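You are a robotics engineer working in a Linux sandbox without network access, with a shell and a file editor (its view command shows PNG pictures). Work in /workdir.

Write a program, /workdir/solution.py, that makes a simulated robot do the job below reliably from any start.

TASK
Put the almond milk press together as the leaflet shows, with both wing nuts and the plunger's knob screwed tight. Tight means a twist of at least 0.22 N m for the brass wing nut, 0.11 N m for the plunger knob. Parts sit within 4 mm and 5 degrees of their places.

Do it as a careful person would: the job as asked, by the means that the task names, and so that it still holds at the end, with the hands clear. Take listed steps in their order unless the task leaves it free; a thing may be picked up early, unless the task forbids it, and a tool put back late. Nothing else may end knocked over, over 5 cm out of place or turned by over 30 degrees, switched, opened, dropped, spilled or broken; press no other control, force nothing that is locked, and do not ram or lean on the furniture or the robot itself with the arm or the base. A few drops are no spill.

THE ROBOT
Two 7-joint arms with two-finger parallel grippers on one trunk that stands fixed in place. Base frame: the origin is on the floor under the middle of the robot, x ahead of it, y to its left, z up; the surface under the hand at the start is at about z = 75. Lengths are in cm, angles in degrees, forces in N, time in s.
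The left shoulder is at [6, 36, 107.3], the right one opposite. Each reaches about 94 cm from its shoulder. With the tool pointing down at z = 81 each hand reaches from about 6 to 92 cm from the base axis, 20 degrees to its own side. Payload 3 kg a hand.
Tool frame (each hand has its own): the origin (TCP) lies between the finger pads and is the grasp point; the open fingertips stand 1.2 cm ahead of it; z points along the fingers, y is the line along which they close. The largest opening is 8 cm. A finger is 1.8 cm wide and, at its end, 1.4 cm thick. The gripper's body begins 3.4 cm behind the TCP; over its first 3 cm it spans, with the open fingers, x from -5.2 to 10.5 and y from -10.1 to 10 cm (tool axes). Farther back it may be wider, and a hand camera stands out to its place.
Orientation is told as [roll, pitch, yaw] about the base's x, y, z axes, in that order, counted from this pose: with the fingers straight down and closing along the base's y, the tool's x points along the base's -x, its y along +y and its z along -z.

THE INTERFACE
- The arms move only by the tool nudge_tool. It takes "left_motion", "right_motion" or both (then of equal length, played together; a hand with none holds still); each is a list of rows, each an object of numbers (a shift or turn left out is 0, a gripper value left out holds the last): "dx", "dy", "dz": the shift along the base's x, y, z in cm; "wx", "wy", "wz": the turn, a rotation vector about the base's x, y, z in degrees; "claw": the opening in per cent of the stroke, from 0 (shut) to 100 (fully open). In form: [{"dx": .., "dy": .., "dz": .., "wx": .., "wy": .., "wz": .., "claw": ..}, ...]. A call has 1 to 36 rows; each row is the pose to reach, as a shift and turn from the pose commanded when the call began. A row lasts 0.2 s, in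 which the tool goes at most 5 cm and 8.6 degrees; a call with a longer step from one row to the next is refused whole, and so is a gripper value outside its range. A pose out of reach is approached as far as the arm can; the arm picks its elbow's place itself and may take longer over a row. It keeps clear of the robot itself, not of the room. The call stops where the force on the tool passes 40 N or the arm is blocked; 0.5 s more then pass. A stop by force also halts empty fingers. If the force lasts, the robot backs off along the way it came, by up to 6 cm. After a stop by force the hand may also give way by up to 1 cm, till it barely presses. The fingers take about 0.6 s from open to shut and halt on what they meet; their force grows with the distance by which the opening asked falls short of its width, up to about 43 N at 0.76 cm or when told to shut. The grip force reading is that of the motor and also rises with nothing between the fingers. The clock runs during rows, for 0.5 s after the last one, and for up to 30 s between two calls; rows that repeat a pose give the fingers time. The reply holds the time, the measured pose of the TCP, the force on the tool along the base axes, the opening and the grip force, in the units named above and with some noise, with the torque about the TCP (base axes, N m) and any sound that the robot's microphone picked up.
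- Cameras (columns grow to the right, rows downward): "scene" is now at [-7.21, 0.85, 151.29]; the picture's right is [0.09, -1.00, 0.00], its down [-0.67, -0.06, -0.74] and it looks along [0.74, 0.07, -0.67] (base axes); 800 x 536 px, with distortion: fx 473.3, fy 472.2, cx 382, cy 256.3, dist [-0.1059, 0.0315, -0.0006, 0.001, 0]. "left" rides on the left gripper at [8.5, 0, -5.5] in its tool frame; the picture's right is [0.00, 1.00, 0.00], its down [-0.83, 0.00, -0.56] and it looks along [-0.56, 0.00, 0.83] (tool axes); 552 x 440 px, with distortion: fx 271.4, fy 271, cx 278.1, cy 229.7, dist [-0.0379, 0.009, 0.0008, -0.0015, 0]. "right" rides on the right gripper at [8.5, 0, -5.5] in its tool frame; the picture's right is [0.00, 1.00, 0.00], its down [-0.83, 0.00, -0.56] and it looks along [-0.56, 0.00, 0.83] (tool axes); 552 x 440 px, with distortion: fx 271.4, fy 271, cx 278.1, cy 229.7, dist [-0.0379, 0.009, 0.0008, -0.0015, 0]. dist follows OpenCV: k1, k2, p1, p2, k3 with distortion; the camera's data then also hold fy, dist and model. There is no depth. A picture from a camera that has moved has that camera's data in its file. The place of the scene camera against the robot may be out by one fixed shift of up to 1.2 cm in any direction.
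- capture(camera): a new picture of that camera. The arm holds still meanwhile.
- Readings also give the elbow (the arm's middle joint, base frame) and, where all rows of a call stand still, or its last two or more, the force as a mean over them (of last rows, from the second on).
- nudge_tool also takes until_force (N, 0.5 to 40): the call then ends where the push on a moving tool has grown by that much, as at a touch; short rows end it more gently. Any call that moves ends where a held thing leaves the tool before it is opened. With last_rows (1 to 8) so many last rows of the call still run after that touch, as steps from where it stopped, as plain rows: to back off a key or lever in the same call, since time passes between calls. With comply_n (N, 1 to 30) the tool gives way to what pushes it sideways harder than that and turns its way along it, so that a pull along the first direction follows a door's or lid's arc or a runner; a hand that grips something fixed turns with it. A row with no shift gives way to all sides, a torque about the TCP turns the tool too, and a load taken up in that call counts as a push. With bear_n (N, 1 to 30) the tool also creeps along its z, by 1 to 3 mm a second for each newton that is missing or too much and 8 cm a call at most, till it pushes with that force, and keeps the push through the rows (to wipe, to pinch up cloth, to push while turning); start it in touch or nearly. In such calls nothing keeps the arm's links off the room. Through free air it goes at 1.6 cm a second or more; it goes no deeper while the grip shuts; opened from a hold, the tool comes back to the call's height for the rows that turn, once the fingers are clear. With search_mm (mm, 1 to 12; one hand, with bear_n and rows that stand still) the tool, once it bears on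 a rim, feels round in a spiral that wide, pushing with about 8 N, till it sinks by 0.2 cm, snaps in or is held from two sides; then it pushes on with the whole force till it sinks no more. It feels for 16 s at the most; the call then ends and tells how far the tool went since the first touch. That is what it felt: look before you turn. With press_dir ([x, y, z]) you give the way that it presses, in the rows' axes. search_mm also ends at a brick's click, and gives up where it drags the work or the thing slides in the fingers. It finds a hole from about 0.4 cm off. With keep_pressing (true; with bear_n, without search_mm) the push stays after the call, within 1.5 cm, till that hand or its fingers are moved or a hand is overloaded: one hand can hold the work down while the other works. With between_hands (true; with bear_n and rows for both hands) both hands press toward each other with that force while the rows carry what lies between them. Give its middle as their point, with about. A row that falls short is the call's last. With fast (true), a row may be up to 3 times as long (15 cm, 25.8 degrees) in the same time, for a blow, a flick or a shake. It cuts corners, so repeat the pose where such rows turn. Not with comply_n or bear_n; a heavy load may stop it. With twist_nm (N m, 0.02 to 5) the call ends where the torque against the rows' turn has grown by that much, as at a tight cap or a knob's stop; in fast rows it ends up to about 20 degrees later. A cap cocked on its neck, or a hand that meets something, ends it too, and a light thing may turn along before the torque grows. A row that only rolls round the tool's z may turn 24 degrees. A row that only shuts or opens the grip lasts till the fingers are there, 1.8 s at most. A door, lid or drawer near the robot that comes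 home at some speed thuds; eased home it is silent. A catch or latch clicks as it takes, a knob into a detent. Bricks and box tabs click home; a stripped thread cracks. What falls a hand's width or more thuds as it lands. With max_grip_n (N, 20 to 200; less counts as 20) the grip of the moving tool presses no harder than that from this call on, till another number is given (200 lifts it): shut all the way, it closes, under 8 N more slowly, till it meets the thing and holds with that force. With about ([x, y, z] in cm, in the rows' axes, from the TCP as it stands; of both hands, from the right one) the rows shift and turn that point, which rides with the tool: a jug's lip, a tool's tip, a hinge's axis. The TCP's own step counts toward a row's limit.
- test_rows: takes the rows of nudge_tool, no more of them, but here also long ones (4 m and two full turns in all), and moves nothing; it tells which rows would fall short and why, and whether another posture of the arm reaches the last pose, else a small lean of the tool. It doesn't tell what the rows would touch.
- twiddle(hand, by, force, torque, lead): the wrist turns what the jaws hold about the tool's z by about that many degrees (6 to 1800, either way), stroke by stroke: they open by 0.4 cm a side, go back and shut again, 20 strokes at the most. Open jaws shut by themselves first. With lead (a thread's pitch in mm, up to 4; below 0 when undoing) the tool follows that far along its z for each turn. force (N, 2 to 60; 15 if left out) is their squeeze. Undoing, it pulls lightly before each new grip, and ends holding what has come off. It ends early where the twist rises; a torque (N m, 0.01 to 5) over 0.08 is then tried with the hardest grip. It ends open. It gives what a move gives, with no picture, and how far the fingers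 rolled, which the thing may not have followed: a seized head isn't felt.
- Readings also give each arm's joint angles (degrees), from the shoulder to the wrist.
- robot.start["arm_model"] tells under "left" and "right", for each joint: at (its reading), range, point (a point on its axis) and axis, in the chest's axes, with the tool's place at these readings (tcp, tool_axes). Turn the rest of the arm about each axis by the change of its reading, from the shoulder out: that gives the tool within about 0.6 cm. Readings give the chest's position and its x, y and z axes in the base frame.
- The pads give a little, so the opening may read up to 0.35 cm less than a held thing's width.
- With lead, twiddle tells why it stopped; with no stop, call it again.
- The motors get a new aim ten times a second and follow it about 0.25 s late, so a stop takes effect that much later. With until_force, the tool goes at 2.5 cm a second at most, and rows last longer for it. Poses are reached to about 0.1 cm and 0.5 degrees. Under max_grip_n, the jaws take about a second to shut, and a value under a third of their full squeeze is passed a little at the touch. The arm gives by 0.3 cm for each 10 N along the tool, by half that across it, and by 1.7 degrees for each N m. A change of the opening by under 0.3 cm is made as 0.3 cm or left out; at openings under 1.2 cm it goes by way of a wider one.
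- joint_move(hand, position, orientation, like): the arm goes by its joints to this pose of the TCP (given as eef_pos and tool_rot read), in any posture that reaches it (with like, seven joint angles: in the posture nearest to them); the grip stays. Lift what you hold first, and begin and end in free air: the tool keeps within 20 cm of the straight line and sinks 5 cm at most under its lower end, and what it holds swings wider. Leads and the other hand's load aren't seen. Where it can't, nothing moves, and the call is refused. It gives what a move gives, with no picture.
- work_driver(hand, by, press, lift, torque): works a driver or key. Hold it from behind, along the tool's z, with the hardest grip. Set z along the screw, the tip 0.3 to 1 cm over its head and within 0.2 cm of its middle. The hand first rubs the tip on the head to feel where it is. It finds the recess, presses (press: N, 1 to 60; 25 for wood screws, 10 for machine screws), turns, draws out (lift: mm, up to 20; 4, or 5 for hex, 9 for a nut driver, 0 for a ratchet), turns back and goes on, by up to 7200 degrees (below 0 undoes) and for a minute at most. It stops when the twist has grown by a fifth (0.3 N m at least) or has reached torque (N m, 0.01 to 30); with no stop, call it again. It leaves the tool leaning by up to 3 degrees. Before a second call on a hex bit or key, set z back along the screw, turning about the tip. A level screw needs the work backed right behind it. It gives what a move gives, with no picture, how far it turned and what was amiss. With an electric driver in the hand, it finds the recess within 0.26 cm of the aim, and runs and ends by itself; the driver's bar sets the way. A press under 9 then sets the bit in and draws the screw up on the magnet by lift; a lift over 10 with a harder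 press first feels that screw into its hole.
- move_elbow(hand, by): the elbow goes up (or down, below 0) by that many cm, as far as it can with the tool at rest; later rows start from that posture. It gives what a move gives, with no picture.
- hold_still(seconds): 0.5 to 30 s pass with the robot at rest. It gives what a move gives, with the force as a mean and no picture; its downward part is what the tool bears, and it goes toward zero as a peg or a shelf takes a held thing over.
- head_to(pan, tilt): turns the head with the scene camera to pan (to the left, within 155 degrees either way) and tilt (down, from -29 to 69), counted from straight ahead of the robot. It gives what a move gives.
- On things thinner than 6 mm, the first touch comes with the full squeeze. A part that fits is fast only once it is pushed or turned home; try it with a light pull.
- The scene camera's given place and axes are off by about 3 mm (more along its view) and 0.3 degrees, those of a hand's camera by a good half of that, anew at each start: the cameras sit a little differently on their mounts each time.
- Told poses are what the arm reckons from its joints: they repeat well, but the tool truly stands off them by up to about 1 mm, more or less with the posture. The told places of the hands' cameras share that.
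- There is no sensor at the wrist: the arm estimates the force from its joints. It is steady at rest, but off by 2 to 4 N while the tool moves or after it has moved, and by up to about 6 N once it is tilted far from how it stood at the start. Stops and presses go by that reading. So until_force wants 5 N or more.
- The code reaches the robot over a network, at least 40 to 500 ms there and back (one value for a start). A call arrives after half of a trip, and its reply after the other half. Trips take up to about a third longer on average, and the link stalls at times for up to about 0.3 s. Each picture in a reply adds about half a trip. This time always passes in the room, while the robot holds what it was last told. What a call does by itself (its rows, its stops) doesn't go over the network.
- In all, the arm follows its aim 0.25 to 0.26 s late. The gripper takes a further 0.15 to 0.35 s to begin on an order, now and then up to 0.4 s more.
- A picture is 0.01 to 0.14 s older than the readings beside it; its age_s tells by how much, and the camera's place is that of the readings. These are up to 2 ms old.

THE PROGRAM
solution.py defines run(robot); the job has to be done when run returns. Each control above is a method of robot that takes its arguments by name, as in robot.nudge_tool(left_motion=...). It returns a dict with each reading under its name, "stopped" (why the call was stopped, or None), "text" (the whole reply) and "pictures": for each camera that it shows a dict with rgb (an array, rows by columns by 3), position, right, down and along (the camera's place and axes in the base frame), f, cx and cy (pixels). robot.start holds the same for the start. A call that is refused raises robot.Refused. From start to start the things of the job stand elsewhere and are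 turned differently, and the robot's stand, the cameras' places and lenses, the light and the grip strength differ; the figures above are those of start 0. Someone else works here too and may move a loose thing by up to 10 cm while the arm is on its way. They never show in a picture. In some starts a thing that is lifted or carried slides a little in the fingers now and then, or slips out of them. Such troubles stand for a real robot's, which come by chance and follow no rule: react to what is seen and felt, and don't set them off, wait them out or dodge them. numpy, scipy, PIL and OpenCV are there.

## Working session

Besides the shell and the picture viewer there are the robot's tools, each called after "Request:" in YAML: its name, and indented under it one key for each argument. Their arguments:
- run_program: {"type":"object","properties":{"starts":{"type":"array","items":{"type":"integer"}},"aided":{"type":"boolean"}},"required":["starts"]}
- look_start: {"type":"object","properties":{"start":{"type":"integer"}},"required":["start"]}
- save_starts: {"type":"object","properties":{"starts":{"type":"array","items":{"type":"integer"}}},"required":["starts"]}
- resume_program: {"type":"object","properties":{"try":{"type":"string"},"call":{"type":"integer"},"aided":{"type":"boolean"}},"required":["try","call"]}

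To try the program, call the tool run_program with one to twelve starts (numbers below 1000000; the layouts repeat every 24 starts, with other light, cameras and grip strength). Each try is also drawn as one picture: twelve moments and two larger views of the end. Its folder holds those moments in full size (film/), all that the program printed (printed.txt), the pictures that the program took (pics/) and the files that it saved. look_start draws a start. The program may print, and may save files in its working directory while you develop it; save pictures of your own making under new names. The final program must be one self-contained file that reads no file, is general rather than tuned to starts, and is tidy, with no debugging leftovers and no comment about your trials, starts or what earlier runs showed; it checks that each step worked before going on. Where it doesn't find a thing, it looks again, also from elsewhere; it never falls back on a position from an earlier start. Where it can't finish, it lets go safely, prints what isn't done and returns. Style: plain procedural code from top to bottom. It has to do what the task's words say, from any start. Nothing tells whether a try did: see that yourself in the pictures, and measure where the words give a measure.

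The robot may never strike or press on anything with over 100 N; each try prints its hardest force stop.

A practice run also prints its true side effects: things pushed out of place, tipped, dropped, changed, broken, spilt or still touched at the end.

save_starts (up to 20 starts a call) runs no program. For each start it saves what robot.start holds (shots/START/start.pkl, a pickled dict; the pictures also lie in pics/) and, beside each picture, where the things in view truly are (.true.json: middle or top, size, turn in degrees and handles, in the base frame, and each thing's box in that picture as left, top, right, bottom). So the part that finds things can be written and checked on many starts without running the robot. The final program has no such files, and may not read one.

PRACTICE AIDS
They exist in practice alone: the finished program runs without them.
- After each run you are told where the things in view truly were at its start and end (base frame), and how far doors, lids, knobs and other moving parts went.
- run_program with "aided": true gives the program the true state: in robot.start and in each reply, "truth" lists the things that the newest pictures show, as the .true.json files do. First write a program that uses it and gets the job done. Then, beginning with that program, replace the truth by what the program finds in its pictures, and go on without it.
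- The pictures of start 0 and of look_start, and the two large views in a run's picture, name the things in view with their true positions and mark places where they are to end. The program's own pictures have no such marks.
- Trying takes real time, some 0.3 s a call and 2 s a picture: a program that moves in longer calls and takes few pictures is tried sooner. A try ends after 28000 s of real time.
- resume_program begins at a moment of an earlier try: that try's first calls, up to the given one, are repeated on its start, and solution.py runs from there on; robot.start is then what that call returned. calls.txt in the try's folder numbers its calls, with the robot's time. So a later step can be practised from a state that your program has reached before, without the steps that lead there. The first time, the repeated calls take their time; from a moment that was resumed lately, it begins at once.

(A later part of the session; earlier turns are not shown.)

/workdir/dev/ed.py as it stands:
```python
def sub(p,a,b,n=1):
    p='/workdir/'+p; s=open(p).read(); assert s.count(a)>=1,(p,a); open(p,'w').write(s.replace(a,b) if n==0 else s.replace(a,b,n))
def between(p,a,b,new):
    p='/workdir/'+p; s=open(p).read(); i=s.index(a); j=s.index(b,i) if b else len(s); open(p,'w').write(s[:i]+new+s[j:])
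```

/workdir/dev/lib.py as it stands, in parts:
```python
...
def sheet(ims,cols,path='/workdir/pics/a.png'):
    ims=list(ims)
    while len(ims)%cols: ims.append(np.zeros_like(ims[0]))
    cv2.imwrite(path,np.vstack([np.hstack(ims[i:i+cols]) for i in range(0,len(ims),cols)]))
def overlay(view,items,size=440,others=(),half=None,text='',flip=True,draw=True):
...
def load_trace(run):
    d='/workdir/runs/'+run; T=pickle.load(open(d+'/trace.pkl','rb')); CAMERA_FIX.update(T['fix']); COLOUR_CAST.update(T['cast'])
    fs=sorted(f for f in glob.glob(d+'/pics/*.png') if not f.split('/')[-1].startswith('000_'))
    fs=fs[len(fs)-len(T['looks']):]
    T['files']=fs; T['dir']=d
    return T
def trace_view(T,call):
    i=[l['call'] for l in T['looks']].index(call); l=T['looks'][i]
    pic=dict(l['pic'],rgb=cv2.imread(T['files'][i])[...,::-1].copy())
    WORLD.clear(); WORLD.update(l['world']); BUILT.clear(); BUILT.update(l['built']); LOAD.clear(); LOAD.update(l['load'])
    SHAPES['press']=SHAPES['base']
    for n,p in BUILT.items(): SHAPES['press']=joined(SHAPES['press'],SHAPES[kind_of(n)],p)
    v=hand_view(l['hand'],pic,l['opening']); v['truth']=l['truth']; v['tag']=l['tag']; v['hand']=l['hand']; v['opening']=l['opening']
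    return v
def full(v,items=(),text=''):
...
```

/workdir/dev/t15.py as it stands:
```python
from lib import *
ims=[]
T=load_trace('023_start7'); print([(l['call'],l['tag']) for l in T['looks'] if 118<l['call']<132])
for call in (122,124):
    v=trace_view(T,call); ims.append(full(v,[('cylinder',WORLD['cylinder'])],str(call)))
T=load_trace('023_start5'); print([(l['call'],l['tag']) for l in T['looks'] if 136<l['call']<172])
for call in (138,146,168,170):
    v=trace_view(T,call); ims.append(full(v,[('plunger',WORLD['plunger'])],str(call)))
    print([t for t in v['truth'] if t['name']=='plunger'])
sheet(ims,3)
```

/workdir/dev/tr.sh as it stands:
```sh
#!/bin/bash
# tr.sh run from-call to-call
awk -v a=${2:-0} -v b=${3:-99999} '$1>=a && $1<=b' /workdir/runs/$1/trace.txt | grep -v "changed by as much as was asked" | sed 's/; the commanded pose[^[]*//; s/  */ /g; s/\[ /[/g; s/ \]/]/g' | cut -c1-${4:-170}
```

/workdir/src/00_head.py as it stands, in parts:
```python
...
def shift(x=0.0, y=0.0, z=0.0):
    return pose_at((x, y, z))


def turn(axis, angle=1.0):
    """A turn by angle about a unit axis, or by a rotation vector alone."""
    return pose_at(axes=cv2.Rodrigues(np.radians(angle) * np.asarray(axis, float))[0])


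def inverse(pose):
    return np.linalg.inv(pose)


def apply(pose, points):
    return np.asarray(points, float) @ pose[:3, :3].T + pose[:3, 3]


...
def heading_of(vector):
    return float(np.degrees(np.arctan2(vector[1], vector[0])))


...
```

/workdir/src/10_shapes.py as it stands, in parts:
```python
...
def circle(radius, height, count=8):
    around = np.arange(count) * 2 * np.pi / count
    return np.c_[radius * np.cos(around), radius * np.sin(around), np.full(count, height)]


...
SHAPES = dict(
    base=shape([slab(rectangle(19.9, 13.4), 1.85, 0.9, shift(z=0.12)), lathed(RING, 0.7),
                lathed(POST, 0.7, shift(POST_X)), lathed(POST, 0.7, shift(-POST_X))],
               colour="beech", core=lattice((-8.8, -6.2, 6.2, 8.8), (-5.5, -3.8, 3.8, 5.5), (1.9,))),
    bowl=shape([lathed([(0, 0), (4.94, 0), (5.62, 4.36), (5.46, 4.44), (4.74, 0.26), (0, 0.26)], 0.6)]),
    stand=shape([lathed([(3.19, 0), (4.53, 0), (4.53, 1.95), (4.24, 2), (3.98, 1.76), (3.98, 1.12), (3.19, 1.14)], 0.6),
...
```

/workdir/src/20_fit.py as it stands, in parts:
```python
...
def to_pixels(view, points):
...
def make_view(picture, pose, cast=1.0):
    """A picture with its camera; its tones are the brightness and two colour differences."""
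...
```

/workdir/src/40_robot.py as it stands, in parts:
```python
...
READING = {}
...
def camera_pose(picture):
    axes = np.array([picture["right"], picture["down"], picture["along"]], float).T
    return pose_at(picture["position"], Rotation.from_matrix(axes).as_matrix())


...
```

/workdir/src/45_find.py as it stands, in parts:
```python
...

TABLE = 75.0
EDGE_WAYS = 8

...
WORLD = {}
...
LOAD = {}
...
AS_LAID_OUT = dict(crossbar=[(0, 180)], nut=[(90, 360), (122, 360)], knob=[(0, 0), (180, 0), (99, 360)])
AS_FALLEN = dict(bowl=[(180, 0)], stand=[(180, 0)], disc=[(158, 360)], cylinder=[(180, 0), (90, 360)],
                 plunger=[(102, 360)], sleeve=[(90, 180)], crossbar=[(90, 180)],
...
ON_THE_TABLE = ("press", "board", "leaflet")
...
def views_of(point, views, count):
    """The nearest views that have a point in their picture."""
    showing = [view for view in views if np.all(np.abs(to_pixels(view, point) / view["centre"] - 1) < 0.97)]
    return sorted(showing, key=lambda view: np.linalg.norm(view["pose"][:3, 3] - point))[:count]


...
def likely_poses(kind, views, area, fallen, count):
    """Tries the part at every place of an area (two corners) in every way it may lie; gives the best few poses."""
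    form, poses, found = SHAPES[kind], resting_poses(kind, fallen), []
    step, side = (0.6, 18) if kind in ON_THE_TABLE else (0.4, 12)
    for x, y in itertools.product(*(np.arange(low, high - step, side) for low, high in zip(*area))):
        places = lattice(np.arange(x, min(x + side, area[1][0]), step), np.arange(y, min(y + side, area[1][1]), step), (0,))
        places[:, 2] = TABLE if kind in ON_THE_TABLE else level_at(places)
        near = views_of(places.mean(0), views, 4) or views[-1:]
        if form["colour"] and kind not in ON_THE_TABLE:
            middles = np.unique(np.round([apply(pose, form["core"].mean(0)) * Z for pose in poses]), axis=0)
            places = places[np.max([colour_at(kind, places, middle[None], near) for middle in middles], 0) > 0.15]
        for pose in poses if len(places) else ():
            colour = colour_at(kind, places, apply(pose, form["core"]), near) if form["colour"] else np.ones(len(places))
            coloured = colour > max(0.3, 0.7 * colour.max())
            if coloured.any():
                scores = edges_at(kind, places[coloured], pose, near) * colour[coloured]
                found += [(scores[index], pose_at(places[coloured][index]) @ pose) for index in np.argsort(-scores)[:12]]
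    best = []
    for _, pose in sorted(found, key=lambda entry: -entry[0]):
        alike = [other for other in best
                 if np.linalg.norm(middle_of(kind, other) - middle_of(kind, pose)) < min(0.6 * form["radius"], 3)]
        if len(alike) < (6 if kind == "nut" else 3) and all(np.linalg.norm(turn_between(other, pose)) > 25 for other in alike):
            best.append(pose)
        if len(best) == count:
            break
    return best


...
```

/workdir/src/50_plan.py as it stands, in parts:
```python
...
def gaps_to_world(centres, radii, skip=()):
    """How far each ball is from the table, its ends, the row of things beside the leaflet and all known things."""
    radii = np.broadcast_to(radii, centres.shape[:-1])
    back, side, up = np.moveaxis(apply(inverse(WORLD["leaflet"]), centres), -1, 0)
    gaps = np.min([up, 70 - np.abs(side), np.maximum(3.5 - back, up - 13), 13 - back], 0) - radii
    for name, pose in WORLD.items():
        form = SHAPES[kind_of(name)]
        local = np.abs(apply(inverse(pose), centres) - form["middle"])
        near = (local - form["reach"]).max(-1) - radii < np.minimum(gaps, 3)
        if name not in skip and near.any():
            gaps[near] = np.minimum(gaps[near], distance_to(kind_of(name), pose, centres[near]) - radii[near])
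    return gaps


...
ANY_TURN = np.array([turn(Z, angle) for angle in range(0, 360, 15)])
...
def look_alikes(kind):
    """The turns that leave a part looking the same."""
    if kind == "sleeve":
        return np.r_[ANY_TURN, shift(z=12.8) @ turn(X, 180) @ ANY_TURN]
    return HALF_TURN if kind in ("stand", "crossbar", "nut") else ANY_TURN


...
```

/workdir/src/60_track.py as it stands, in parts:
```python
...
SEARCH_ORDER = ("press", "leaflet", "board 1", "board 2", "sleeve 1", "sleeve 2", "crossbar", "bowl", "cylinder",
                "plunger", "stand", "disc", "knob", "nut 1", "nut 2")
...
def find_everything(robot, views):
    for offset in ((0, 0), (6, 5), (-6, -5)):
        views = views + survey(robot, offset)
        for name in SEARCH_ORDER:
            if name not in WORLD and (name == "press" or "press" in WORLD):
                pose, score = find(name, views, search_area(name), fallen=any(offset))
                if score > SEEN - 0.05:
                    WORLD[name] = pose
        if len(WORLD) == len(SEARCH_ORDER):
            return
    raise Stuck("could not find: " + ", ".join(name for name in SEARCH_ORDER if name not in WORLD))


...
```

View /workdir/pics/a.png

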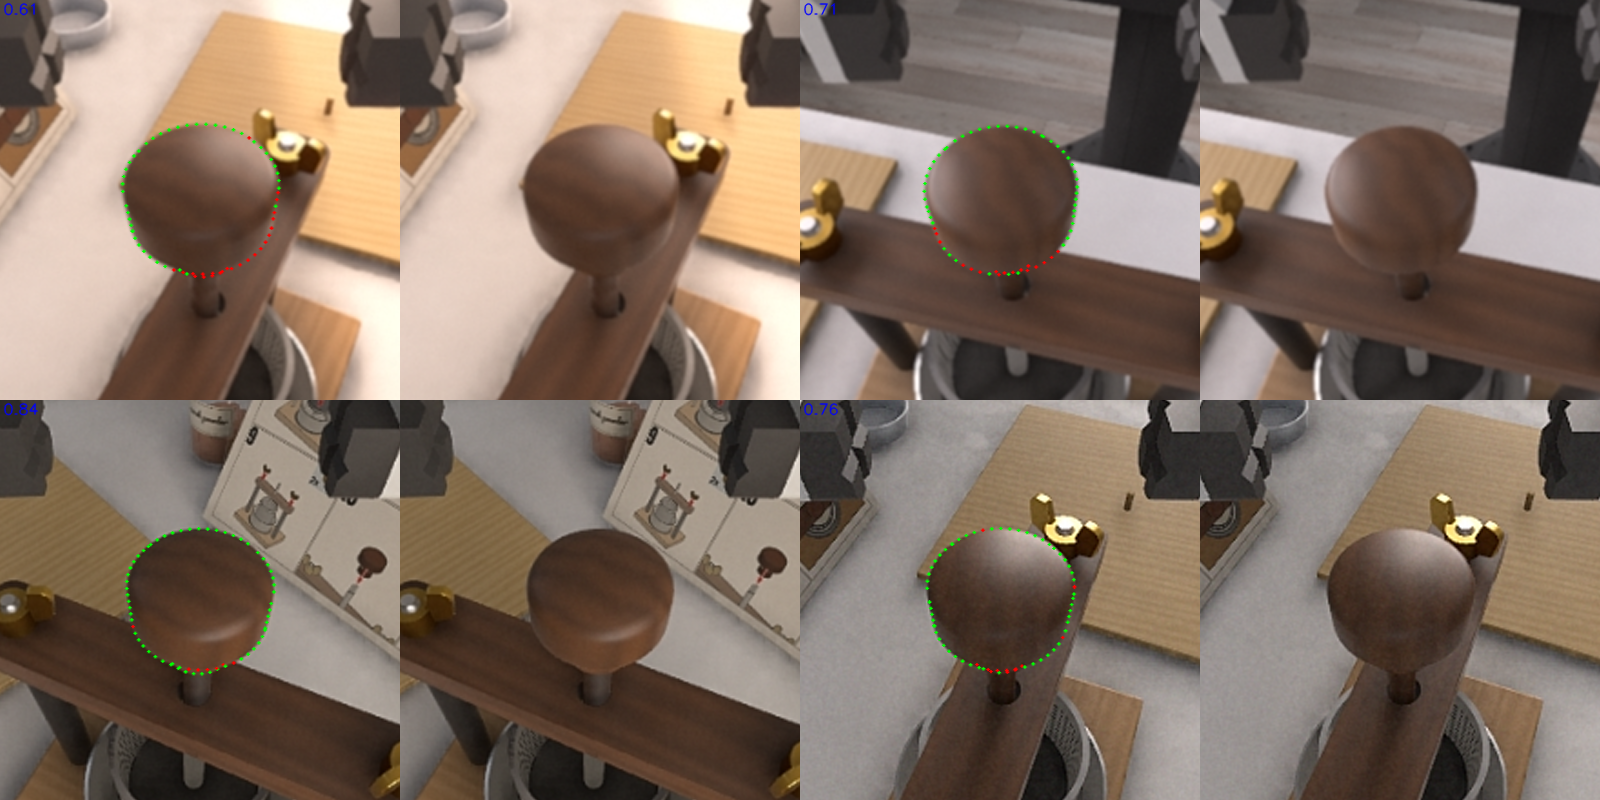

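```bash
cd /workdir/dev; sed -i 's/146,168,170/146,167,170/' t15.py; python3 t15.py | tail -2
```

```text
[{'name': 'plunger', 'centre': [92.3, -39.4, 78.3], 'size': [7.0, 7.0, 16.8], 'yaw': 71.0, 'tilt': 92, 'foot_top_z': [73.1, 83.5]}]
[{'name': 'plunger', 'centre': [92.3, -39.4, 78.3], 'size': [7.0, 7.0, 16.8], 'yaw': 71.0, 'tilt': 92, 'foot_top_z': [73.1, 83.5]}]
```

View /workdir/pics/a.png

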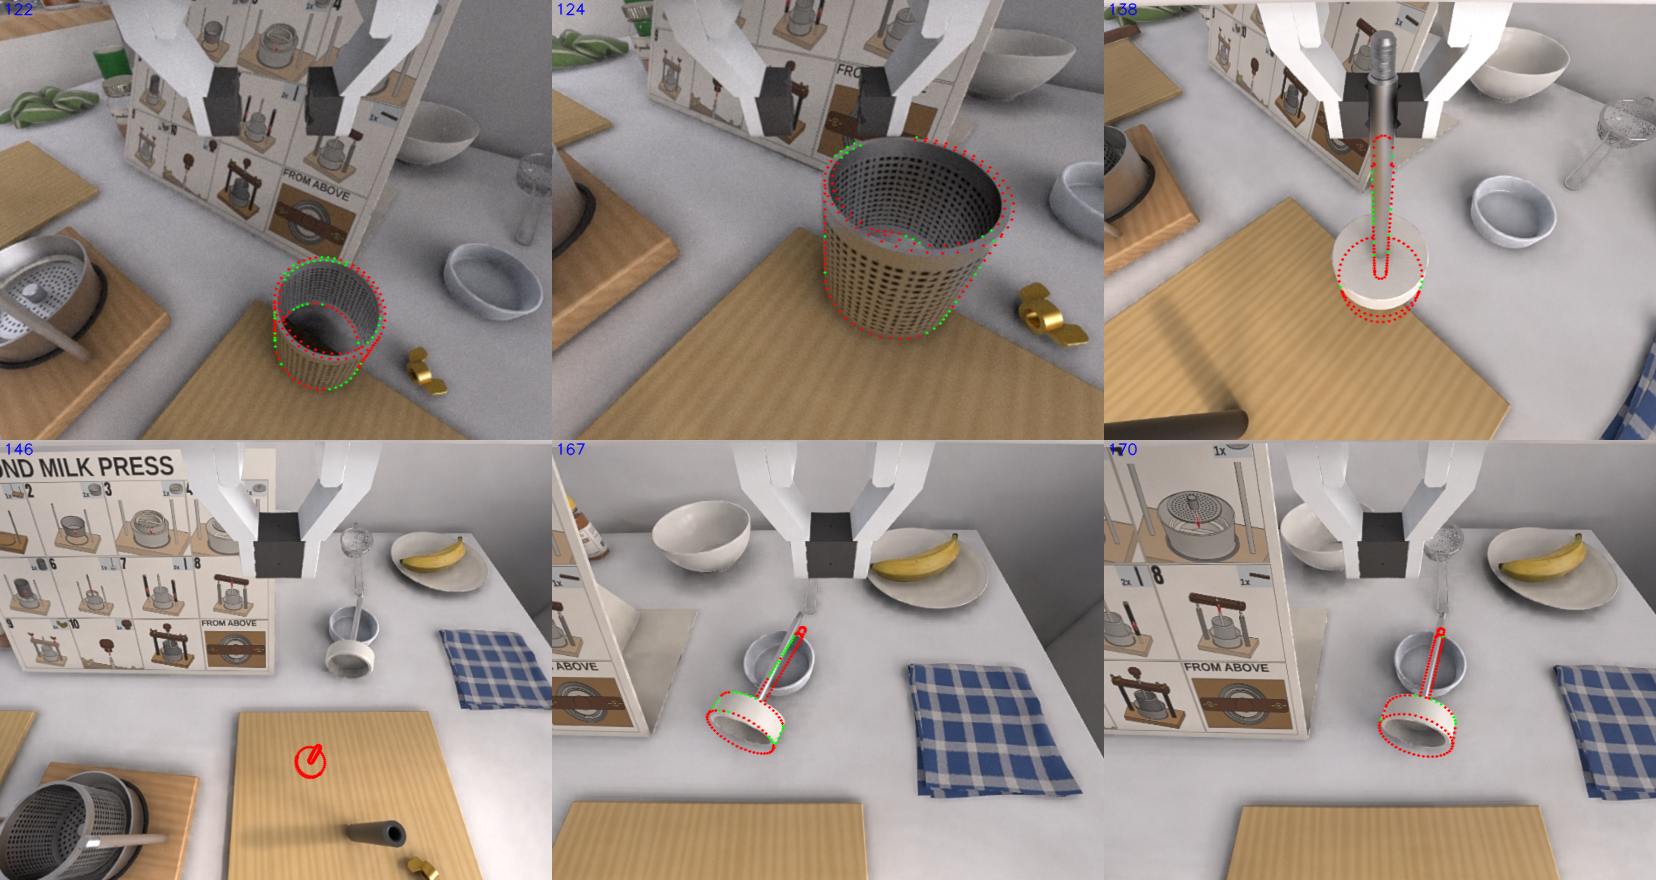

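```bash
cd /workdir/runs; for r in 02[0-3]_*; do echo "$r: $(awk '/=====/{p=$4 $5} /left the tool/{printf "%s@%s(z%s) ",p,$1,$NF}' $r/trace.txt)"; done; cd ../dev; ./tr.sh 023_start0 0 99999 150 | sed -n '/===== crossbar/,$p' | head -64
```

```text
020_start6: 
021_start6: nut2@346(z79.21) nut2@409(z94.8) 
022_start0: cylinder@130(z86.97) crossbar@251(z80.14) 
022_start18: sleeve1@186(z104.76) 
022_start2: crossbar@197(z91.87) 
022_start3: 
023_start0: @66(z79.82) crossbar@470(z99.91) 
023_start1: nut2@365(z77.21) nut2@369(z93.26) 
023_start18: 
023_start4: stand@48(z80.85) stand@67(z97.93) nut1@299(z91.1) nut1@388(z93.24) nut2@407(z101.2) nut2@492(z93.29) knob@577(z94.95) 
023_start5: disc@76(z96.08) plunger@140(z104.3) 
023_start7: stand@51(z81.0) 
023_start8: nut1@280(z93.32) 
023_start9: 
 254 463.2 ===== crossbar
 254 463.2 best_pick crossbar cost 1.4 left [70.4 51.1 77.1] slant 6 span 59 swing -9 bend 39 roll -43 goals 1
 258 470.1 locate True s0.85 crossbar@[67.1 52.4 76.3] t6 e[0.07 -0.11 -0.08] T6
 258 470.1 best_pick crossbar cost 0.8 left [70.5 51.1 77.1] slant 6 span 59 swing -9 bend 39 roll -43 goals 1
 265 479.1 measure_load True s0.87 w3.54 crossbar@[67. 52.5 80.3] t6 e[0.01 -0.12 -0.07] T6 grip [3.73 0. 0.64 -0.01 0. -1.]
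 265 479.1 best_goal final True left [73. 2.4 91.4] slant 0 span 66 swing -0 bend 61 roll -64
 267 484.7 measure_load True s0.83 w3.54 crossbar@[65.1 6.3 99.2] t1 e[0.05 -0.05 -0.03] T1 grip [3.74 0. 0.62 -0. -0. -1.]
 267 484.7 locate_press True s0.67 press@[72.9 6.2 84.1] t0 e[0.04 -0.04 0.06] T0 yaw 89.3
 267 484.7 measure_rod [0.21 0.01 0.]
 270 488.9 measure_load True s0.85 w3.54 crossbar@[71.4 6.4 97.4] t0 e[0.02 -0.07 -0.06] T0 grip [3.74 0. 0.62 -0. -0. -1.]
 273 491.7 move_exactly FAILED [1.29 -0.03 -0.2 0.05 0.11 0.02]
 273 491.7 line_up -> False
 273 491.7 best_goal final True left [72.9 2.4 91.4] slant 0 span 66 swing -0 bend 61 roll -64
 274 493.3 cross_over FAILED at left [71.8 3.1 99.] slant 0 span 66 swing -0 bend 67 roll -64 for left [64.9 2.5 99.9] slant 0 span 60 swing -0 bend 6
 274 493.3 hover -> False
 274 493.3 best_goal final True left [72.9 2.4 91.4] slant 0 span 66 swing -0 bend 61 roll -64
 276 495.8 measure_load True s0.81 w3.54 crossbar@[65. 6.1 99.1] t0 e[0.05 -0.1 -0.07] T0 grip [3.74 -0. 0.62 -0. -0. -1.]
 276 495.8 locate_press True s0.66 press@[72.9 6.2 84.1] t0 e[0.04 -0.04 0.06] T0 yaw 89.2
 276 495.8 measure_rod [0.19 0. 0.]
 279 499.5 measure_load True s0.86 w3.54 crossbar@[71.3 6.3 97.4] t0 e[0.01 -0.06 -0.08] T0 grip [3.74 0. 0.62 -0. -0. -1.]
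 282 502.4 move_exactly FAILED [1.3 -0.11 -0.18 0.05 0.09 -0.07]
 282 502.4 line_up -> False
 282 502.4 best_goal final True left [72.9 2.4 91.4] slant 0 span 66 swing -0 bend 61 roll -64
 283 503.3 cross_over FAILED at left [71.7 3. 98.9] slant 0 span 66 swing -0 bend 67 roll -64 for left [64.9 2.5 99.8] slant 0 span 60 swing -0 bend 6
 283 503.3 hover -> False
 283 503.3 best_goal final True left [72.9 2.4 91.4] slant 0 span 66 swing -0 bend 61 roll -64
 283 503.3 best_goal final False left [69.1 28.2 78.8] slant 0 span 55 swing 0 bend 34 roll 37
 284 506.0 cross_over FAILED at left [71.8 3. 99.7] slant 1 span 66 swing -1 bend 68 roll -64 for left [69.1 28.2 80.3] slant 0 span 55 swing 0 bend 3
 284 506.0 set_aside -> None
 284 506.0 best_goal final False left [69.1 28.2 78.8] slant 0 span 55 swing 0 bend 34 roll 37
 287 517.7 feel_down of 3.40 short 0.44 F[0.5, -0.8, -0.7] stop
 289 520.4 set_aside -> None
 289 520.4 best_pick crossbar cost 1.3 left [69. 28.2 77.4] slant 0 span 55 swing 0 bend 33 roll 37 goals 1
 291 522.0 locate True s0.83 crossbar@[65.8 26.3 76.8] t0 e[-0.01 -0.09 -0.04] T0
 291 522.0 best_pick crossbar cost 0.7 left [69. 28.2 77.4] slant 0 span 55 swing 0 bend 33 roll 38 goals 1
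 298 530.8 measure_load True s0.91 w3.54 crossbar@[65.8 26.3 80.7] t0 e[-0. -0.09 -0.05] T0 grip [3.71 0.01 0.68 -0. -0.01 -1.]
 298 530.8 best_goal final True left [72.9 2.5 91.5] slant 0 span 66 swing -0 bend 62 roll -64
 301 537.9 measure_load True s0.84 w3.54 crossbar@[64.9 6.4 99.3] t0 e[-0.01 -0.03 -0.03] T0 grip [3.7 0.01 0.67 0. -0.01 -1.]
 301 537.9 locate_press True s0.68 press@[72.9 6.2 84.1] t0 e[0.02 -0.01 0.06] T0 yaw 89.2
 301 537.9 measure_rod [0.19 -0.02 0.]
 304 541.5 measure_load True s0.83 w3.54 crossbar@[71.3 6.5 97.5] t1 e[0.07 -0.11 -0.04] T0 grip [3.7 0.01 0.68 0. -0.01 -1.]
 307 544.3 move_exactly FAILED [1.3 -0.37 -0.2 0.15 0.48 -0.59]
 307 544.3 line_up -> False
 307 544.3 best_goal final True left [72.9 2.5 91.5] slant 1 span 66 swing -0 bend 62 roll -64
 308 545.2 cross_over FAILED at left [71.7 3.2 99.] slant 0 span 66 swing -0 bend 67 roll -64 for left [64.9 2.6 99.9] slant 1 span 61 swing -0 bend 6
 308 545.2 hover -> False
 308 545.2 best_goal final True left [72.9 2.5 91.5] slant 1 span 66 swing -0 bend 62 roll -64
 310 547.6 measure_load True s0.81 w3.54 crossbar@[64.9 6.3 99.3] t0 e[0.04 -0.05 -0.02] T1 grip [3.7 0.01 0.68 0. -0. -1.]
 310 547.6 locate_press True s0.66 press@[72.9 6.2 84.1] t0 e[0.04 -0.04 0.06] T0 yaw 89.2
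 310 547.6 measure_rod [0.19 -0. 0.]
 313 551.1 measure_load True s0.84 w3.54 crossbar@[71. 6.4 97.6] t0 e[0.01 -0.04 -0.01] T0 grip [3.7 0.01 0.68 0. -0.01 -1.]
 316 554.0 move_exactly FAILED [1.47 -0.11 -0.23 -0.15 0.16 -0.24]
 316 554.0 line_up -> False
 316 554.0 best_goal final True left [72.9 2.5 91.5] slant 1 span 66 swing -0 bend 62 roll -64
 317 555.1 cross_over FAILED at left [71.5 3. 99.1] slant 0 span 66 swing -0 bend 67 roll -64 for left [64.9 2.6 99.9] slant 1 span 61 swing -0 bend 6
 317 555.1 hover -> False
 317 555.1 best_goal final True left [72.9 2.5 91.5] slant 1 span 66 swing -0 bend 62 roll -64
 317 555.1 best_goal final False left [69. 28.2 78.9] slant 1 span 55 swing -1 bend 34 roll 36
 318 558.2 cross_over FAILED at left [71.5 3.1 99.8] slant 0 span 66 swing -0 bend 68 roll -64 for left [69. 28.2 80.4] slant 1 span 55 swing -1 bend 
 318 558.2 set_aside -> None
 318 558.2 best_goal final False left [69. 28.2 78.9] slant 1 span 55 swing -1 bend 34 roll 36
 321 569.8 feel_down of 3.40 short 0.45 F[-0.2, -0.9, 0.2] stop
 323 572.5 set_aside -> None
 323 572.5 best_pick crossbar cost 1.3 left [69. 28.1 77.4] slant 0 span 55 swing 0 bend 33 roll 37 goals 1
```

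```bash
cd /workdir/dev; grep -n "^ 26[89]\|^ 27[0-4]" ../runs/023_start0/trace.txt | cut -c1-260; cat > t15.py <<'E'
from lib import *
ims=[]
T=load_trace('023_start0')
for call in (267,270):
    v=trace_view(T,call); ims.append(full(v,[('crossbar',v['tool']@LOAD['grip'])],str(call)))
    print([(t['name'],t['centre'],t['tilt']) for t in v['truth'] if t['name'] in('plunger','perforated cylinder','black spacer sleeve','walnut crossbar')])
import os
f=sorted(os.listdir(T['dir']+'/film')); print(f)
ims.append(cv2.resize(cv2.imread(T['dir']+'/film/'+f[6]),(552,440)))
sheet(ims,3)
E
python3 t15.py
```

```text
157: 270  488.9  measure_load True s0.85 w3.54 crossbar@[71.4  6.4 97.4] t0 e[ 0.02 -0.07 -0.06] T0 grip [ 3.74  0.    0.62 -0.   -0.   -1.  ]
158: 273  491.7  move_exactly FAILED [ 1.29 -0.03 -0.2   0.05  0.11  0.02]
159: 273  491.7 line_up -> False
160: 273  491.7 best_goal final True left [72.9  2.4 91.4] slant 0 span 66 swing -0 bend 61 roll -64
161: 274  493.3  cross_over FAILED at left [71.8  3.1 99. ] slant 0 span 66 swing -0 bend 67 roll -64 for left [64.9  2.5 99.9] slant 0 span 60 swing -0 bend 61 roll -61
162: 274  493.3 hover -> False
163: 274  493.3 best_goal final True left [72.9  2.4 91.4] slant 0 span 66 swing -0 bend 61 roll -64
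[('perforated cylinder', [72.9, 6.4, 82.7], 0), ('plunger', [72.9, 6.4, 87.4], 0), ('walnut crossbar', [65.0, 6.3, 99.2], 1), ('black spacer sleeve', [73.0, 14.1, 83.6], 0), ('black spacer sleeve', [72.8, -1.6, 83.6], 0)]
[('perforated cylinder', [72.9, 6.4, 82.7], 0), ('plunger', [72.9, 6.4, 87.4], 0), ('walnut crossbar', [71.4, 6.5, 97.5], 0), ('black spacer sleeve', [73.0, 14.1, 83.6], 0), ('black spacer sleeve', [72.8, -1.6, 83.6], 0)]
['00_0s.png', '01_57s.png', '02_102s.png', '03_139s.png', '04_202s.png', '05_254s.png', '06_349s.png', '07_435s.png', '08_605s.png', '09_750s.png', '10_974s.png', '11_1058s.png']
```

View /workdir/pics/a.png

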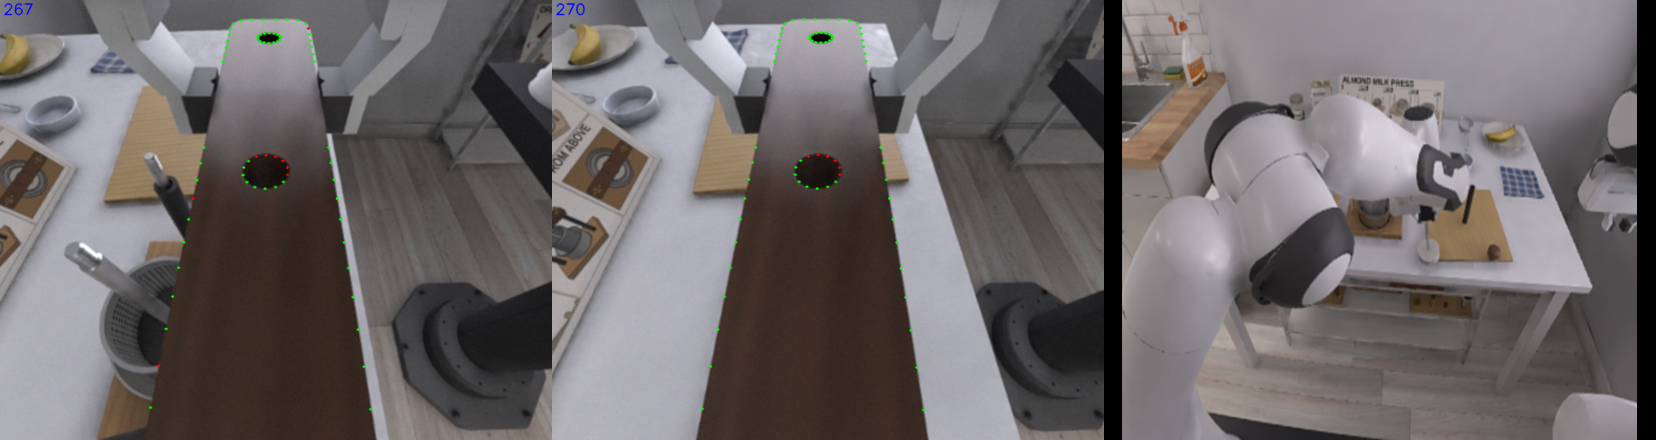

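```bash
cd /workdir/dev; cat > tt.py <<'E'
def run(robot):
    READING.update(robot.start)
    print(robot.start['text'])
    r=robot.test_rows(left_motion=[{'dx':1.5}]); print(r['text'])
    r=robot.nudge_tool(left_motion=[{'dx':1.3}]); print(r['text'])
    r=robot.move_elbow(hand='left',by=8); print(r['text'])
    r=robot.nudge_tool(left_motion=[{'dx':1.3}]); print(r['text'])
    print({k:v for k,v in robot.start.items() if k=='arm_model'})
E
./build.sh /workdir/dev/tt.py; cat build.sh; sed -n '268,275p' ../runs/023_start0/calls.txt; python3 - <<'E'
import pickle
s=pickle.load(open('/workdir/shots/0/start.pkl','rb'))
for j in s['arm_model']['left']['joints'] if 'joints' in s['arm_model']['left'] else [s['arm_model']['left']]: print(j)
E
```

```text
#!/bin/bash
# build.sh [extra file]: concatenates the sources (and a trial script) into solution.py
cat /workdir/src/*.py "$@" > /workdir/solution.py
268 487.7 s nudge_tool
269 488.9 s nudge_tool
270 489.1 s capture
271 490.0 s nudge_tool
272 490.8 s nudge_tool
273 491.7 s nudge_tool
274 493.3 s nudge_tool
275 495.8 s nudge_tool
{'at': [11.17, -1.99, 5.74, 122.0, 0.23, 59.98, 16.78], 'range': [[-164.0, 164.0], [-99.0, 99.0], [-164.0, 164.0], [6.0, 174.0], [-164.0, 164.0], [-33.0, 179.0], [-209.0, 119.0]], 'point': [[6.0, 36.0, 0.0], [6.0, 36.0, 0.0], [4.93, 36.21, 31.58], [12.81, 33.81, 31.87], [48.59, 22.98, 19.8], [48.59, 22.98, 19.8], [57.01, 20.44, 9.1]], 'axis': [[0.0, 0.0, -1.0], [0.1938, 0.981, 0.0], [0.034, -0.0067, -0.9994], [0.2908, 0.9568, 0.0035], [-0.8289, 0.2502, 0.5003], [0.2889, 0.9574, 0.0], [0.0001, 0.0, 1.0]], 'slides': [False, False, False, False, False, False, False], 'tcp': [57.01, 20.44, -0.9], 'tool_axes': [[-1.0, 0.0001, 0.0001], [0.0001, 1.0, 0.0], [-0.0001, 0.0, -1.0]]}
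```

Request:
resume_program:
  try: "023_start0"
  call: 273

```text
start 0: the program ran to its end; ended at 495 s after 4 calls; force stops 0; side effects: press bar is still touched; picture: runs/024_start0/film.png
truly, at the start (base frame, cm): press base middle [75.0, 5.0, 84.0], turned -90.0 degrees; milk bowl middle [80.6, 27.7, 78.2], turned -90.0 degrees; white sieve stand middle [66.0, 27.3, 77.0], turned 0.0 degrees; sieve disc middle [66.1, -44.5, 75.8], turned 88.0 degrees; perforated cylinder middle [87.5, -21.1, 79.7], turned 116.0 degrees; plunger middle [60.3, -11.0, 83.9], turned 165.0 degrees; walnut crossbar middle [67.0, 52.5, 76.4], turned 158.0 degrees; black spacer sleeve middle [76.8, 38.0, 82.4], turned -90.0 degrees; black spacer sleeve middle [74.4, -26.1, 82.4], turned -86.0 degrees; plunger knob middle [61.5, -33.4, 77.8], turned -41.0 degrees; brass wing nut middle [81.7, 49.4, 75.9], turned 78.0 degrees; brass wing nut middle [84.9, 1.0, 75.8], turned 143.0 degrees; drying board middle [73.8, 34.5, 76.5], turned -90.0 degrees; drying board middle [74.8, -25.6, 76.5], turned -86.0 degrees
truly, at the end (base frame, cm): press base middle [72.9, 6.2, 84.0], turned -90.0 degrees; milk bowl middle [73.1, 6.2, 79.4], turned -93.0 degrees; white sieve stand middle [72.9, 6.3, 78.6], turned -61.0 degrees; perforated cylinder middle [72.9, 6.4, 82.7], turned 125.0 degrees; plunger middle [72.9, 6.4, 87.4], turned -34.0 degrees; walnut crossbar middle [71.7, 6.6, 97.4], turned 89.0 degrees; black spacer sleeve middle [73.0, 14.1, 83.6], turned -106.0 degrees; black spacer sleeve middle [72.8, -1.6, 83.6], turned 150.0 degrees; plunger knob middle [61.5, -33.4, 77.8], turned -41.0 degrees; brass wing nut middle [81.7, 49.4, 75.9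], turned 78.0 degrees; brass wing nut middle [66.6, 42.4, 76.7], turned 129.0 degrees; press leaflet middle [105.4, 2.9, 88.3], turned -92.0 degrees; drying board middle [74.8, -25.6, 76.5], turned -86.0 degrees; drying board middle [73.8, 34.5, 76.5], turned -90.0 degrees
elbow: [-7.5, -43.5, 136.08]
chest position: [-0.0, 0.01, 107.32]
chest axes: [[1.0, 0.0, 0.0], [0.0, 1.0, 0.0], [0.0, 0.0, 1.0]]
head pan, tilt: [5.3, 42.3]
time_s: 494.5
left_eef_pos: [71.58, 2.85, 98.06]
left_tool_rot: [-0.1, -0.3, -90.8]
left_ft_force: [1.0, 1.1, 0.2]
left_moment: [-0.14, 0.05, -0.04]
left_grip_width: 3.54
left_gripper_force: 43.1
left_joint angles: [163.8, -75.3, -92.5, 70.6, -75.1, 92.3, -36.3]
left_elbow: [37.71, 36.6, 114.99]
left hand out of reach, approached as far as the arm can: row 1 (row 1: joint 1 at its end (1 is at the shoulder); short by 1.2 cm and 0.0 degrees)
right_eef_pos: [40.0, -45.89, 110.03]
right_tool_rot: [-0.1, 0.3, -0.1]
right_ft_force: [-0.1, -0.8, -0.8]
right_moment: [0.14, 0.02, 0.06]
right_grip_width: 3.64
right_gripper_force: 0.0
right_joint angles: [15.1, -40.7, -26.9, 147.7, -18.3, 71.0, 0.4]
right_elbow: [-7.5, -43.5, 136.08]
left joints allow a turn about the tool's z of: [170.0, -150.0]
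chest position: [-0.0, 0.01, 107.32]
chest axes: [[1.0, 0.0, 0.0], [0.0, 1.0, 0.0], [0.0, 0.0, 1.0]]
head pan, tilt: [5.3, 42.3]
{'arm_model': {'left': {'at': [11.17, -1.99, 5.74, 122.0, 0.23, 59.98, 16.78], 'range': [[-164.0, 164.0], [-99.0, 99.0], [-164.0, 164.0], [6.0, 174.0], [-164.0, 164.0], [-33.0, 179.0], [-209.0, 119.0]], 'point': [[6.0, 36.0, 0.0], [6.0, 36.0, 0.0], [4.93, 36.21, 31.58], [12.81, 33.81, 31.87], [48.59, 22.98, 19.8], [48.59, 22.98, 19.8], [57.01, 20.44, 9.1]], 'axis': [[0.0, 0.0, -1.0], [0.1938, 0.981, 0.0], [0.034, -0.0067, -0.9994], [0.2908, 0.9568, 0.0035], [-0.8289, 0.2502, 0.5003], [0.2889, 0.9574, 0.0], [0.0001, 0.0, 1.0]], 'slides': [False, False, False, False, False, False, False], 'tcp': [57.01, 20.44, -0.9], 'tool_axes': [[-1.0, 0.0001, 0.0001], [0.0001, 1.0, 0.0], [-0.0001, 0.0, -1.0]]}, 'right': {'at': [5.2, -8.23, 3.25, 126.25, 0.52, 61.97, 8.2], 'range': [[-164.0, 164.0], [-99.0, 99.0], [-164.0, 164.0], [6.0, 174.0], [-164.0, 164.0], [-33.0, 179.0], [-209.0, 119.0]], 'point': [[6.0, -36.0, 0.0], [6.0, -36.0, 0.0], [1.49, -36.41, 31.27], [9.57, -35.2, 32.45], [46.95, -29.76, 21.69], [46.95, -29.76, 21.69], [55.66, -28.51, 10.99]], 'axis': [[0.0, 0.0, 1.0], [-0.0906, 0.9959, 0.0], [-0.1426, -0.013, 0.9897], [-0.1464, 0.9892, -0.0081], [0.8738, 0.1255, -0.4699], [-0.1422, 0.9898, -0.0002], [0.0, -0.0002, -1.0]], 'slides': [False, False, False, False, False, False, False], 'tcp': [55.66, -28.51, 0.99], 'tool_axes': [[-1.0, 0.0003, 0.0], [0.0003, 1.0, -0.0002], [0.0, -0.0002, -1.0]]}}}
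```

```bash
cd /workdir/runs/024_start0; grep -n "left_joint\|left_elbow\|left_eef\|left hand\|row 1\|elbow " printed.txt | cut -c1-330
```

```text
2:left_eef_pos: [71.51, 2.77, 98.07]
8:left_joint angles: [163.8, -76.6, -90.8, 70.6, -76.8, 93.4, -36.0]
9:left_elbow: [37.9, 36.6, 114.5]
10:left hand out of reach, approached as far as the arm can: row 1 (row 1: joint 1 at its end (1 is at the shoulder); short by 1.4 cm and 0.0 degrees)
23:left hand would fall short: row 1 (row 1: joint 1 at its end (1 is at the shoulder); short by 1.4 cm and 0.0 degrees; another posture of the arm reaches the last pose)
25:left_eef_pos: [71.61, 2.89, 98.06]
31:left_joint angles: [163.8, -76.7, -90.9, 70.5, -76.8, 93.4, -36.2]
32:left_elbow: [37.89, 36.71, 114.5]
33:left hand out of reach, approached as far as the arm can: row 1 (row 1: joint 1 at its end (1 is at the shoulder); short by 1.2 cm and 0.0 degrees)
47:left_eef_pos: [71.59, 2.86, 98.08]
53:left_joint angles: [163.8, -75.3, -92.5, 70.6, -75.0, 92.3, -36.3]
54:left_elbow: [37.71, 36.6, 114.99]
55:left hand out of reach, approached as far as the arm can: row 1
68:left_eef_pos: [71.58, 2.85, 98.06]
74:left_joint angles: [163.8, -75.3, -92.5, 70.6, -75.1, 92.3, -36.3]
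75:left_elbow: [37.71, 36.6, 114.99]
76:left hand out of reach, approached as far as the arm can: row 1 (row 1: joint 1 at its end (1 is at the shoulder); short by 1.2 cm and 0.0 degrees)
```

```bash
cd /workdir/dev; cat > t15.py <<'E'
from lib import *
import os
ims=[]
for s in (7,0,5,4):
    d='/workdir/runs/023_start%d'%s
    ims.append(cv2.resize(cv2.imread(d+'/pics/000_scene.png'),(800,536)))
    T=pickle.load(open(d+'/trace.pkl','rb')); W=T['states'][0]['world']
    pic=json.load(open(d+'/pics/000_scene.json')); pic['rgb']=ims[-1]
    v=make_view(pic,camera_pose(pic))
    L=W['leaflet']; print(s,L[:3,3],heading_of(L[:3,0]))
    for back in (-50,-45,-40,0,3.5,13):
        for side in range(-70,71,5):
            u=to_pixels(v,apply(L,(back,side,0))); cv2.circle(ims[-1],(int(u[0]),int(u[1])),1,(0,0,255) if back!=-45 else (255,0,0),-1)
sheet(ims,2)
E
python3 t15.py
```

```text
7 [ 94.367 -15.964  75.   ] 0.2348487975346291
0 [94.869  3.551 75.   ] -2.2908212250241164
5 [83.731 -4.997 75.   ] -0.5126985720274428
4 [89.269 -0.715 75.   ] 3.2265319221179203
```

View /workdir/pics/a.png

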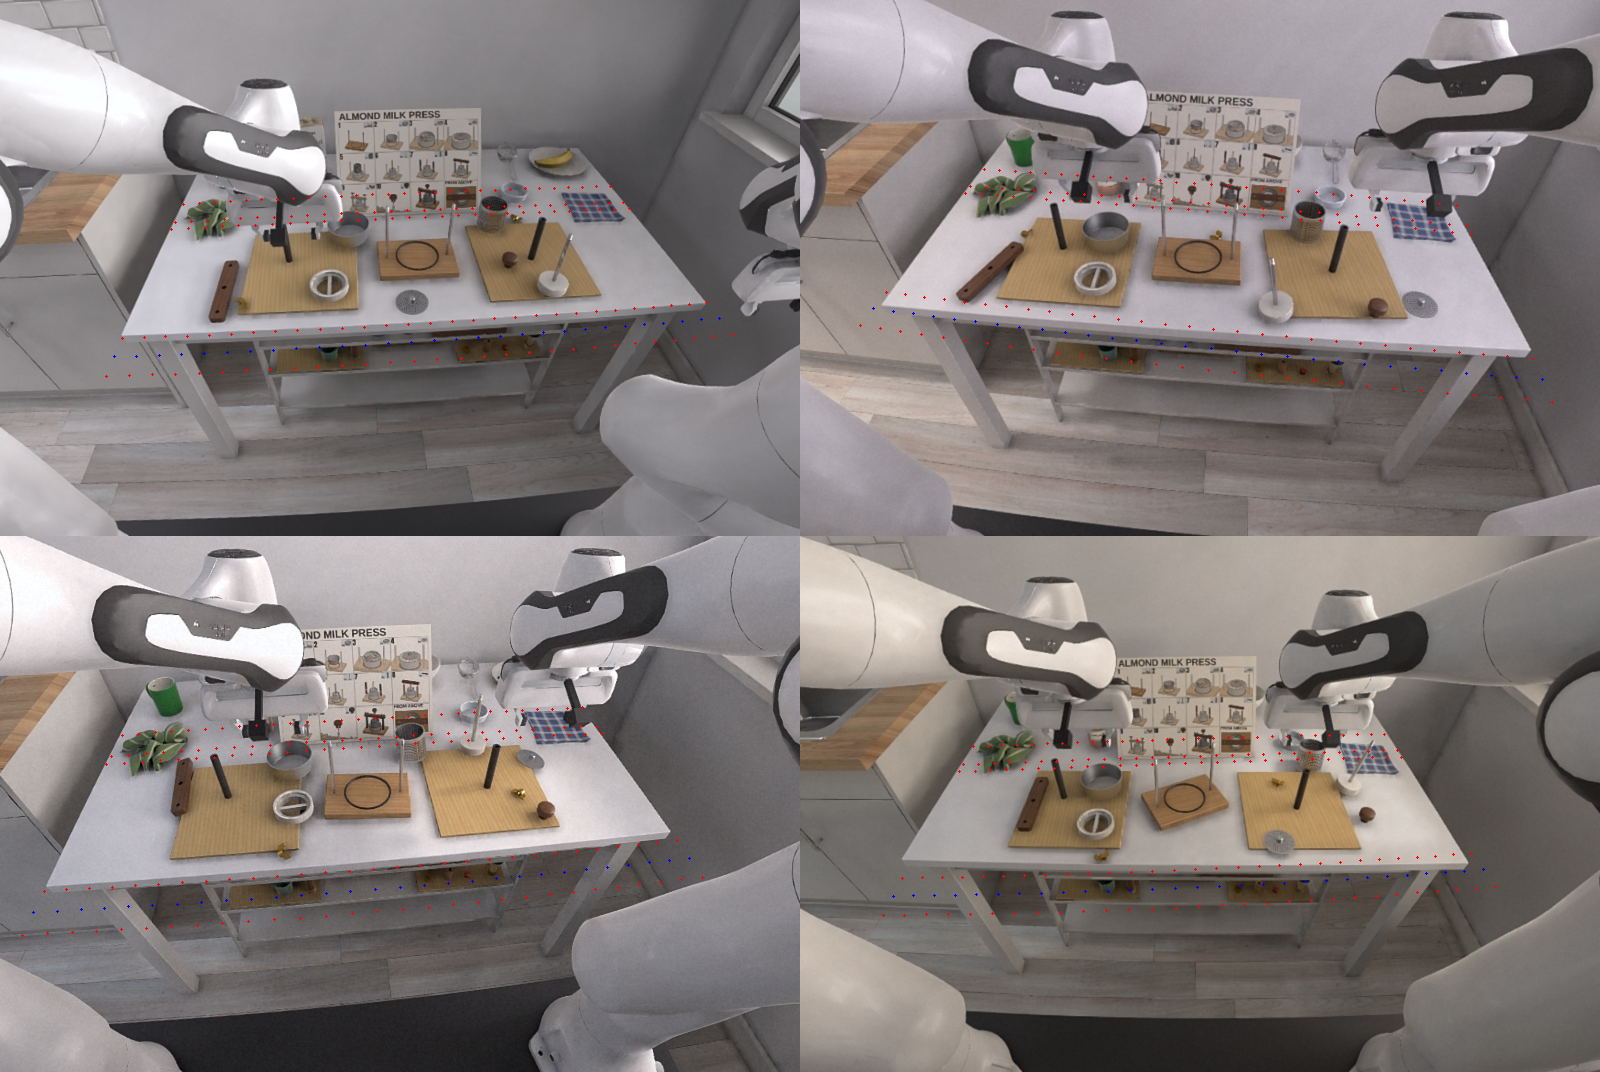

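```bash
cd /workdir/dev; cat > e1.py <<'E'
from ed import *
# table extent
sub('src/50_plan.py',"gaps = np.min([up, 70 - np.abs(side), np.maximum(3.5 - back, up - 13), 13 - back], 0) - radii",
 "gaps = np.min([up, TABLE_END + np.minimum(up / 3, 12) - np.abs(side), np.maximum(3.5 - back, up - 13), 13 - back], 0) - radii")
sub('src/45_find.py',"TABLE = 75.0\n","# The table's height, and how far its near edge and its ends lie from the foot of the leaflet.\nTABLE, TABLE_EDGE, TABLE_END = 75.0, 40.0, 70.0\n")
sub('src/45_find.py',"""        near = views_of(places.mean(0), views, 4) or views[-1:]
        if form["colour"] and kind not in ON_THE_TABLE:
            middles = np.unique(np.round([apply(pose, form["core"].mean(0)) * Z for pose in poses]), axis=0)
""","""        near = views_of(places.mean(0), views, 4) or views[-1:]
        if kind not in ON_THE_TABLE:
            back, side_of, _ = apply(inverse(WORLD["leaflet"]), places).T
            places = places[(back > -TABLE_EDGE - 1) & (np.abs(side_of) < TABLE_END)]
        if form["colour"] and kind not in ON_THE_TABLE:
            middles = np.unique(np.round([apply(pose, form["core"].mean(0)) * Z for pose in poses]), axis=0)
""")
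sub('src/60_track.py',"""            if name not in WORLD and (name == "press" or "press" in WORLD):""","""            if name not in WORLD and all(first in WORLD for first in SEARCH_ORDER[:min(SEARCH_ORDER.index(name), 2)]):""")
sub('src/45_find.py',"cylinder=[(180, 0), (90, 360)]","cylinder=[(90, 180)]")
sub('src/50_plan.py',"""    if kind == "sleeve":
        return np.r_[ANY_TURN, shift(z=12.8) @ turn(X, 180) @ ANY_TURN]
""","""    if kind in ("sleeve", "cylinder"):
        return np.r_[ANY_TURN, shift(z=2 * SHAPES[kind]["middle"][2]) @ turn(X, 180) @ ANY_TURN]
""")
E
python3 e1.py; python3 - <<'E'
import cv2,numpy as np
im=cv2.imread('/workdir/runs/023_start7/pics/'+sorted(f for f in __import__('os').listdir('/workdir/runs/023_start7/pics') if f.startswith('124') and f.endswith('png'))[0]) if any(f.startswith('124') for f in __import__('os').listdir('/workdir/runs/023_start7/pics')) else None
print(None if im is None else im.shape)
E
cat > t15.py <<'E'
from lib import *
ims=[]
T=load_trace('023_start7'); v=trace_view(T,124); ims.append(overlay(v,[('cylinder',WORLD['cylinder'])],600,draw=False))
T=load_trace('023_start9')
c=[l['call'] for l in T['looks'] if l['load'].get('name')=='cylinder']; print(c)
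v=trace_view(T,c[0]); ims.append(overlay(v,[('cylinder',v['tool']@LOAD['grip'])],600,draw=False))
sheet(ims,2)
E
python3 t15.py
```

```text
None
[99, 101, 104]
```

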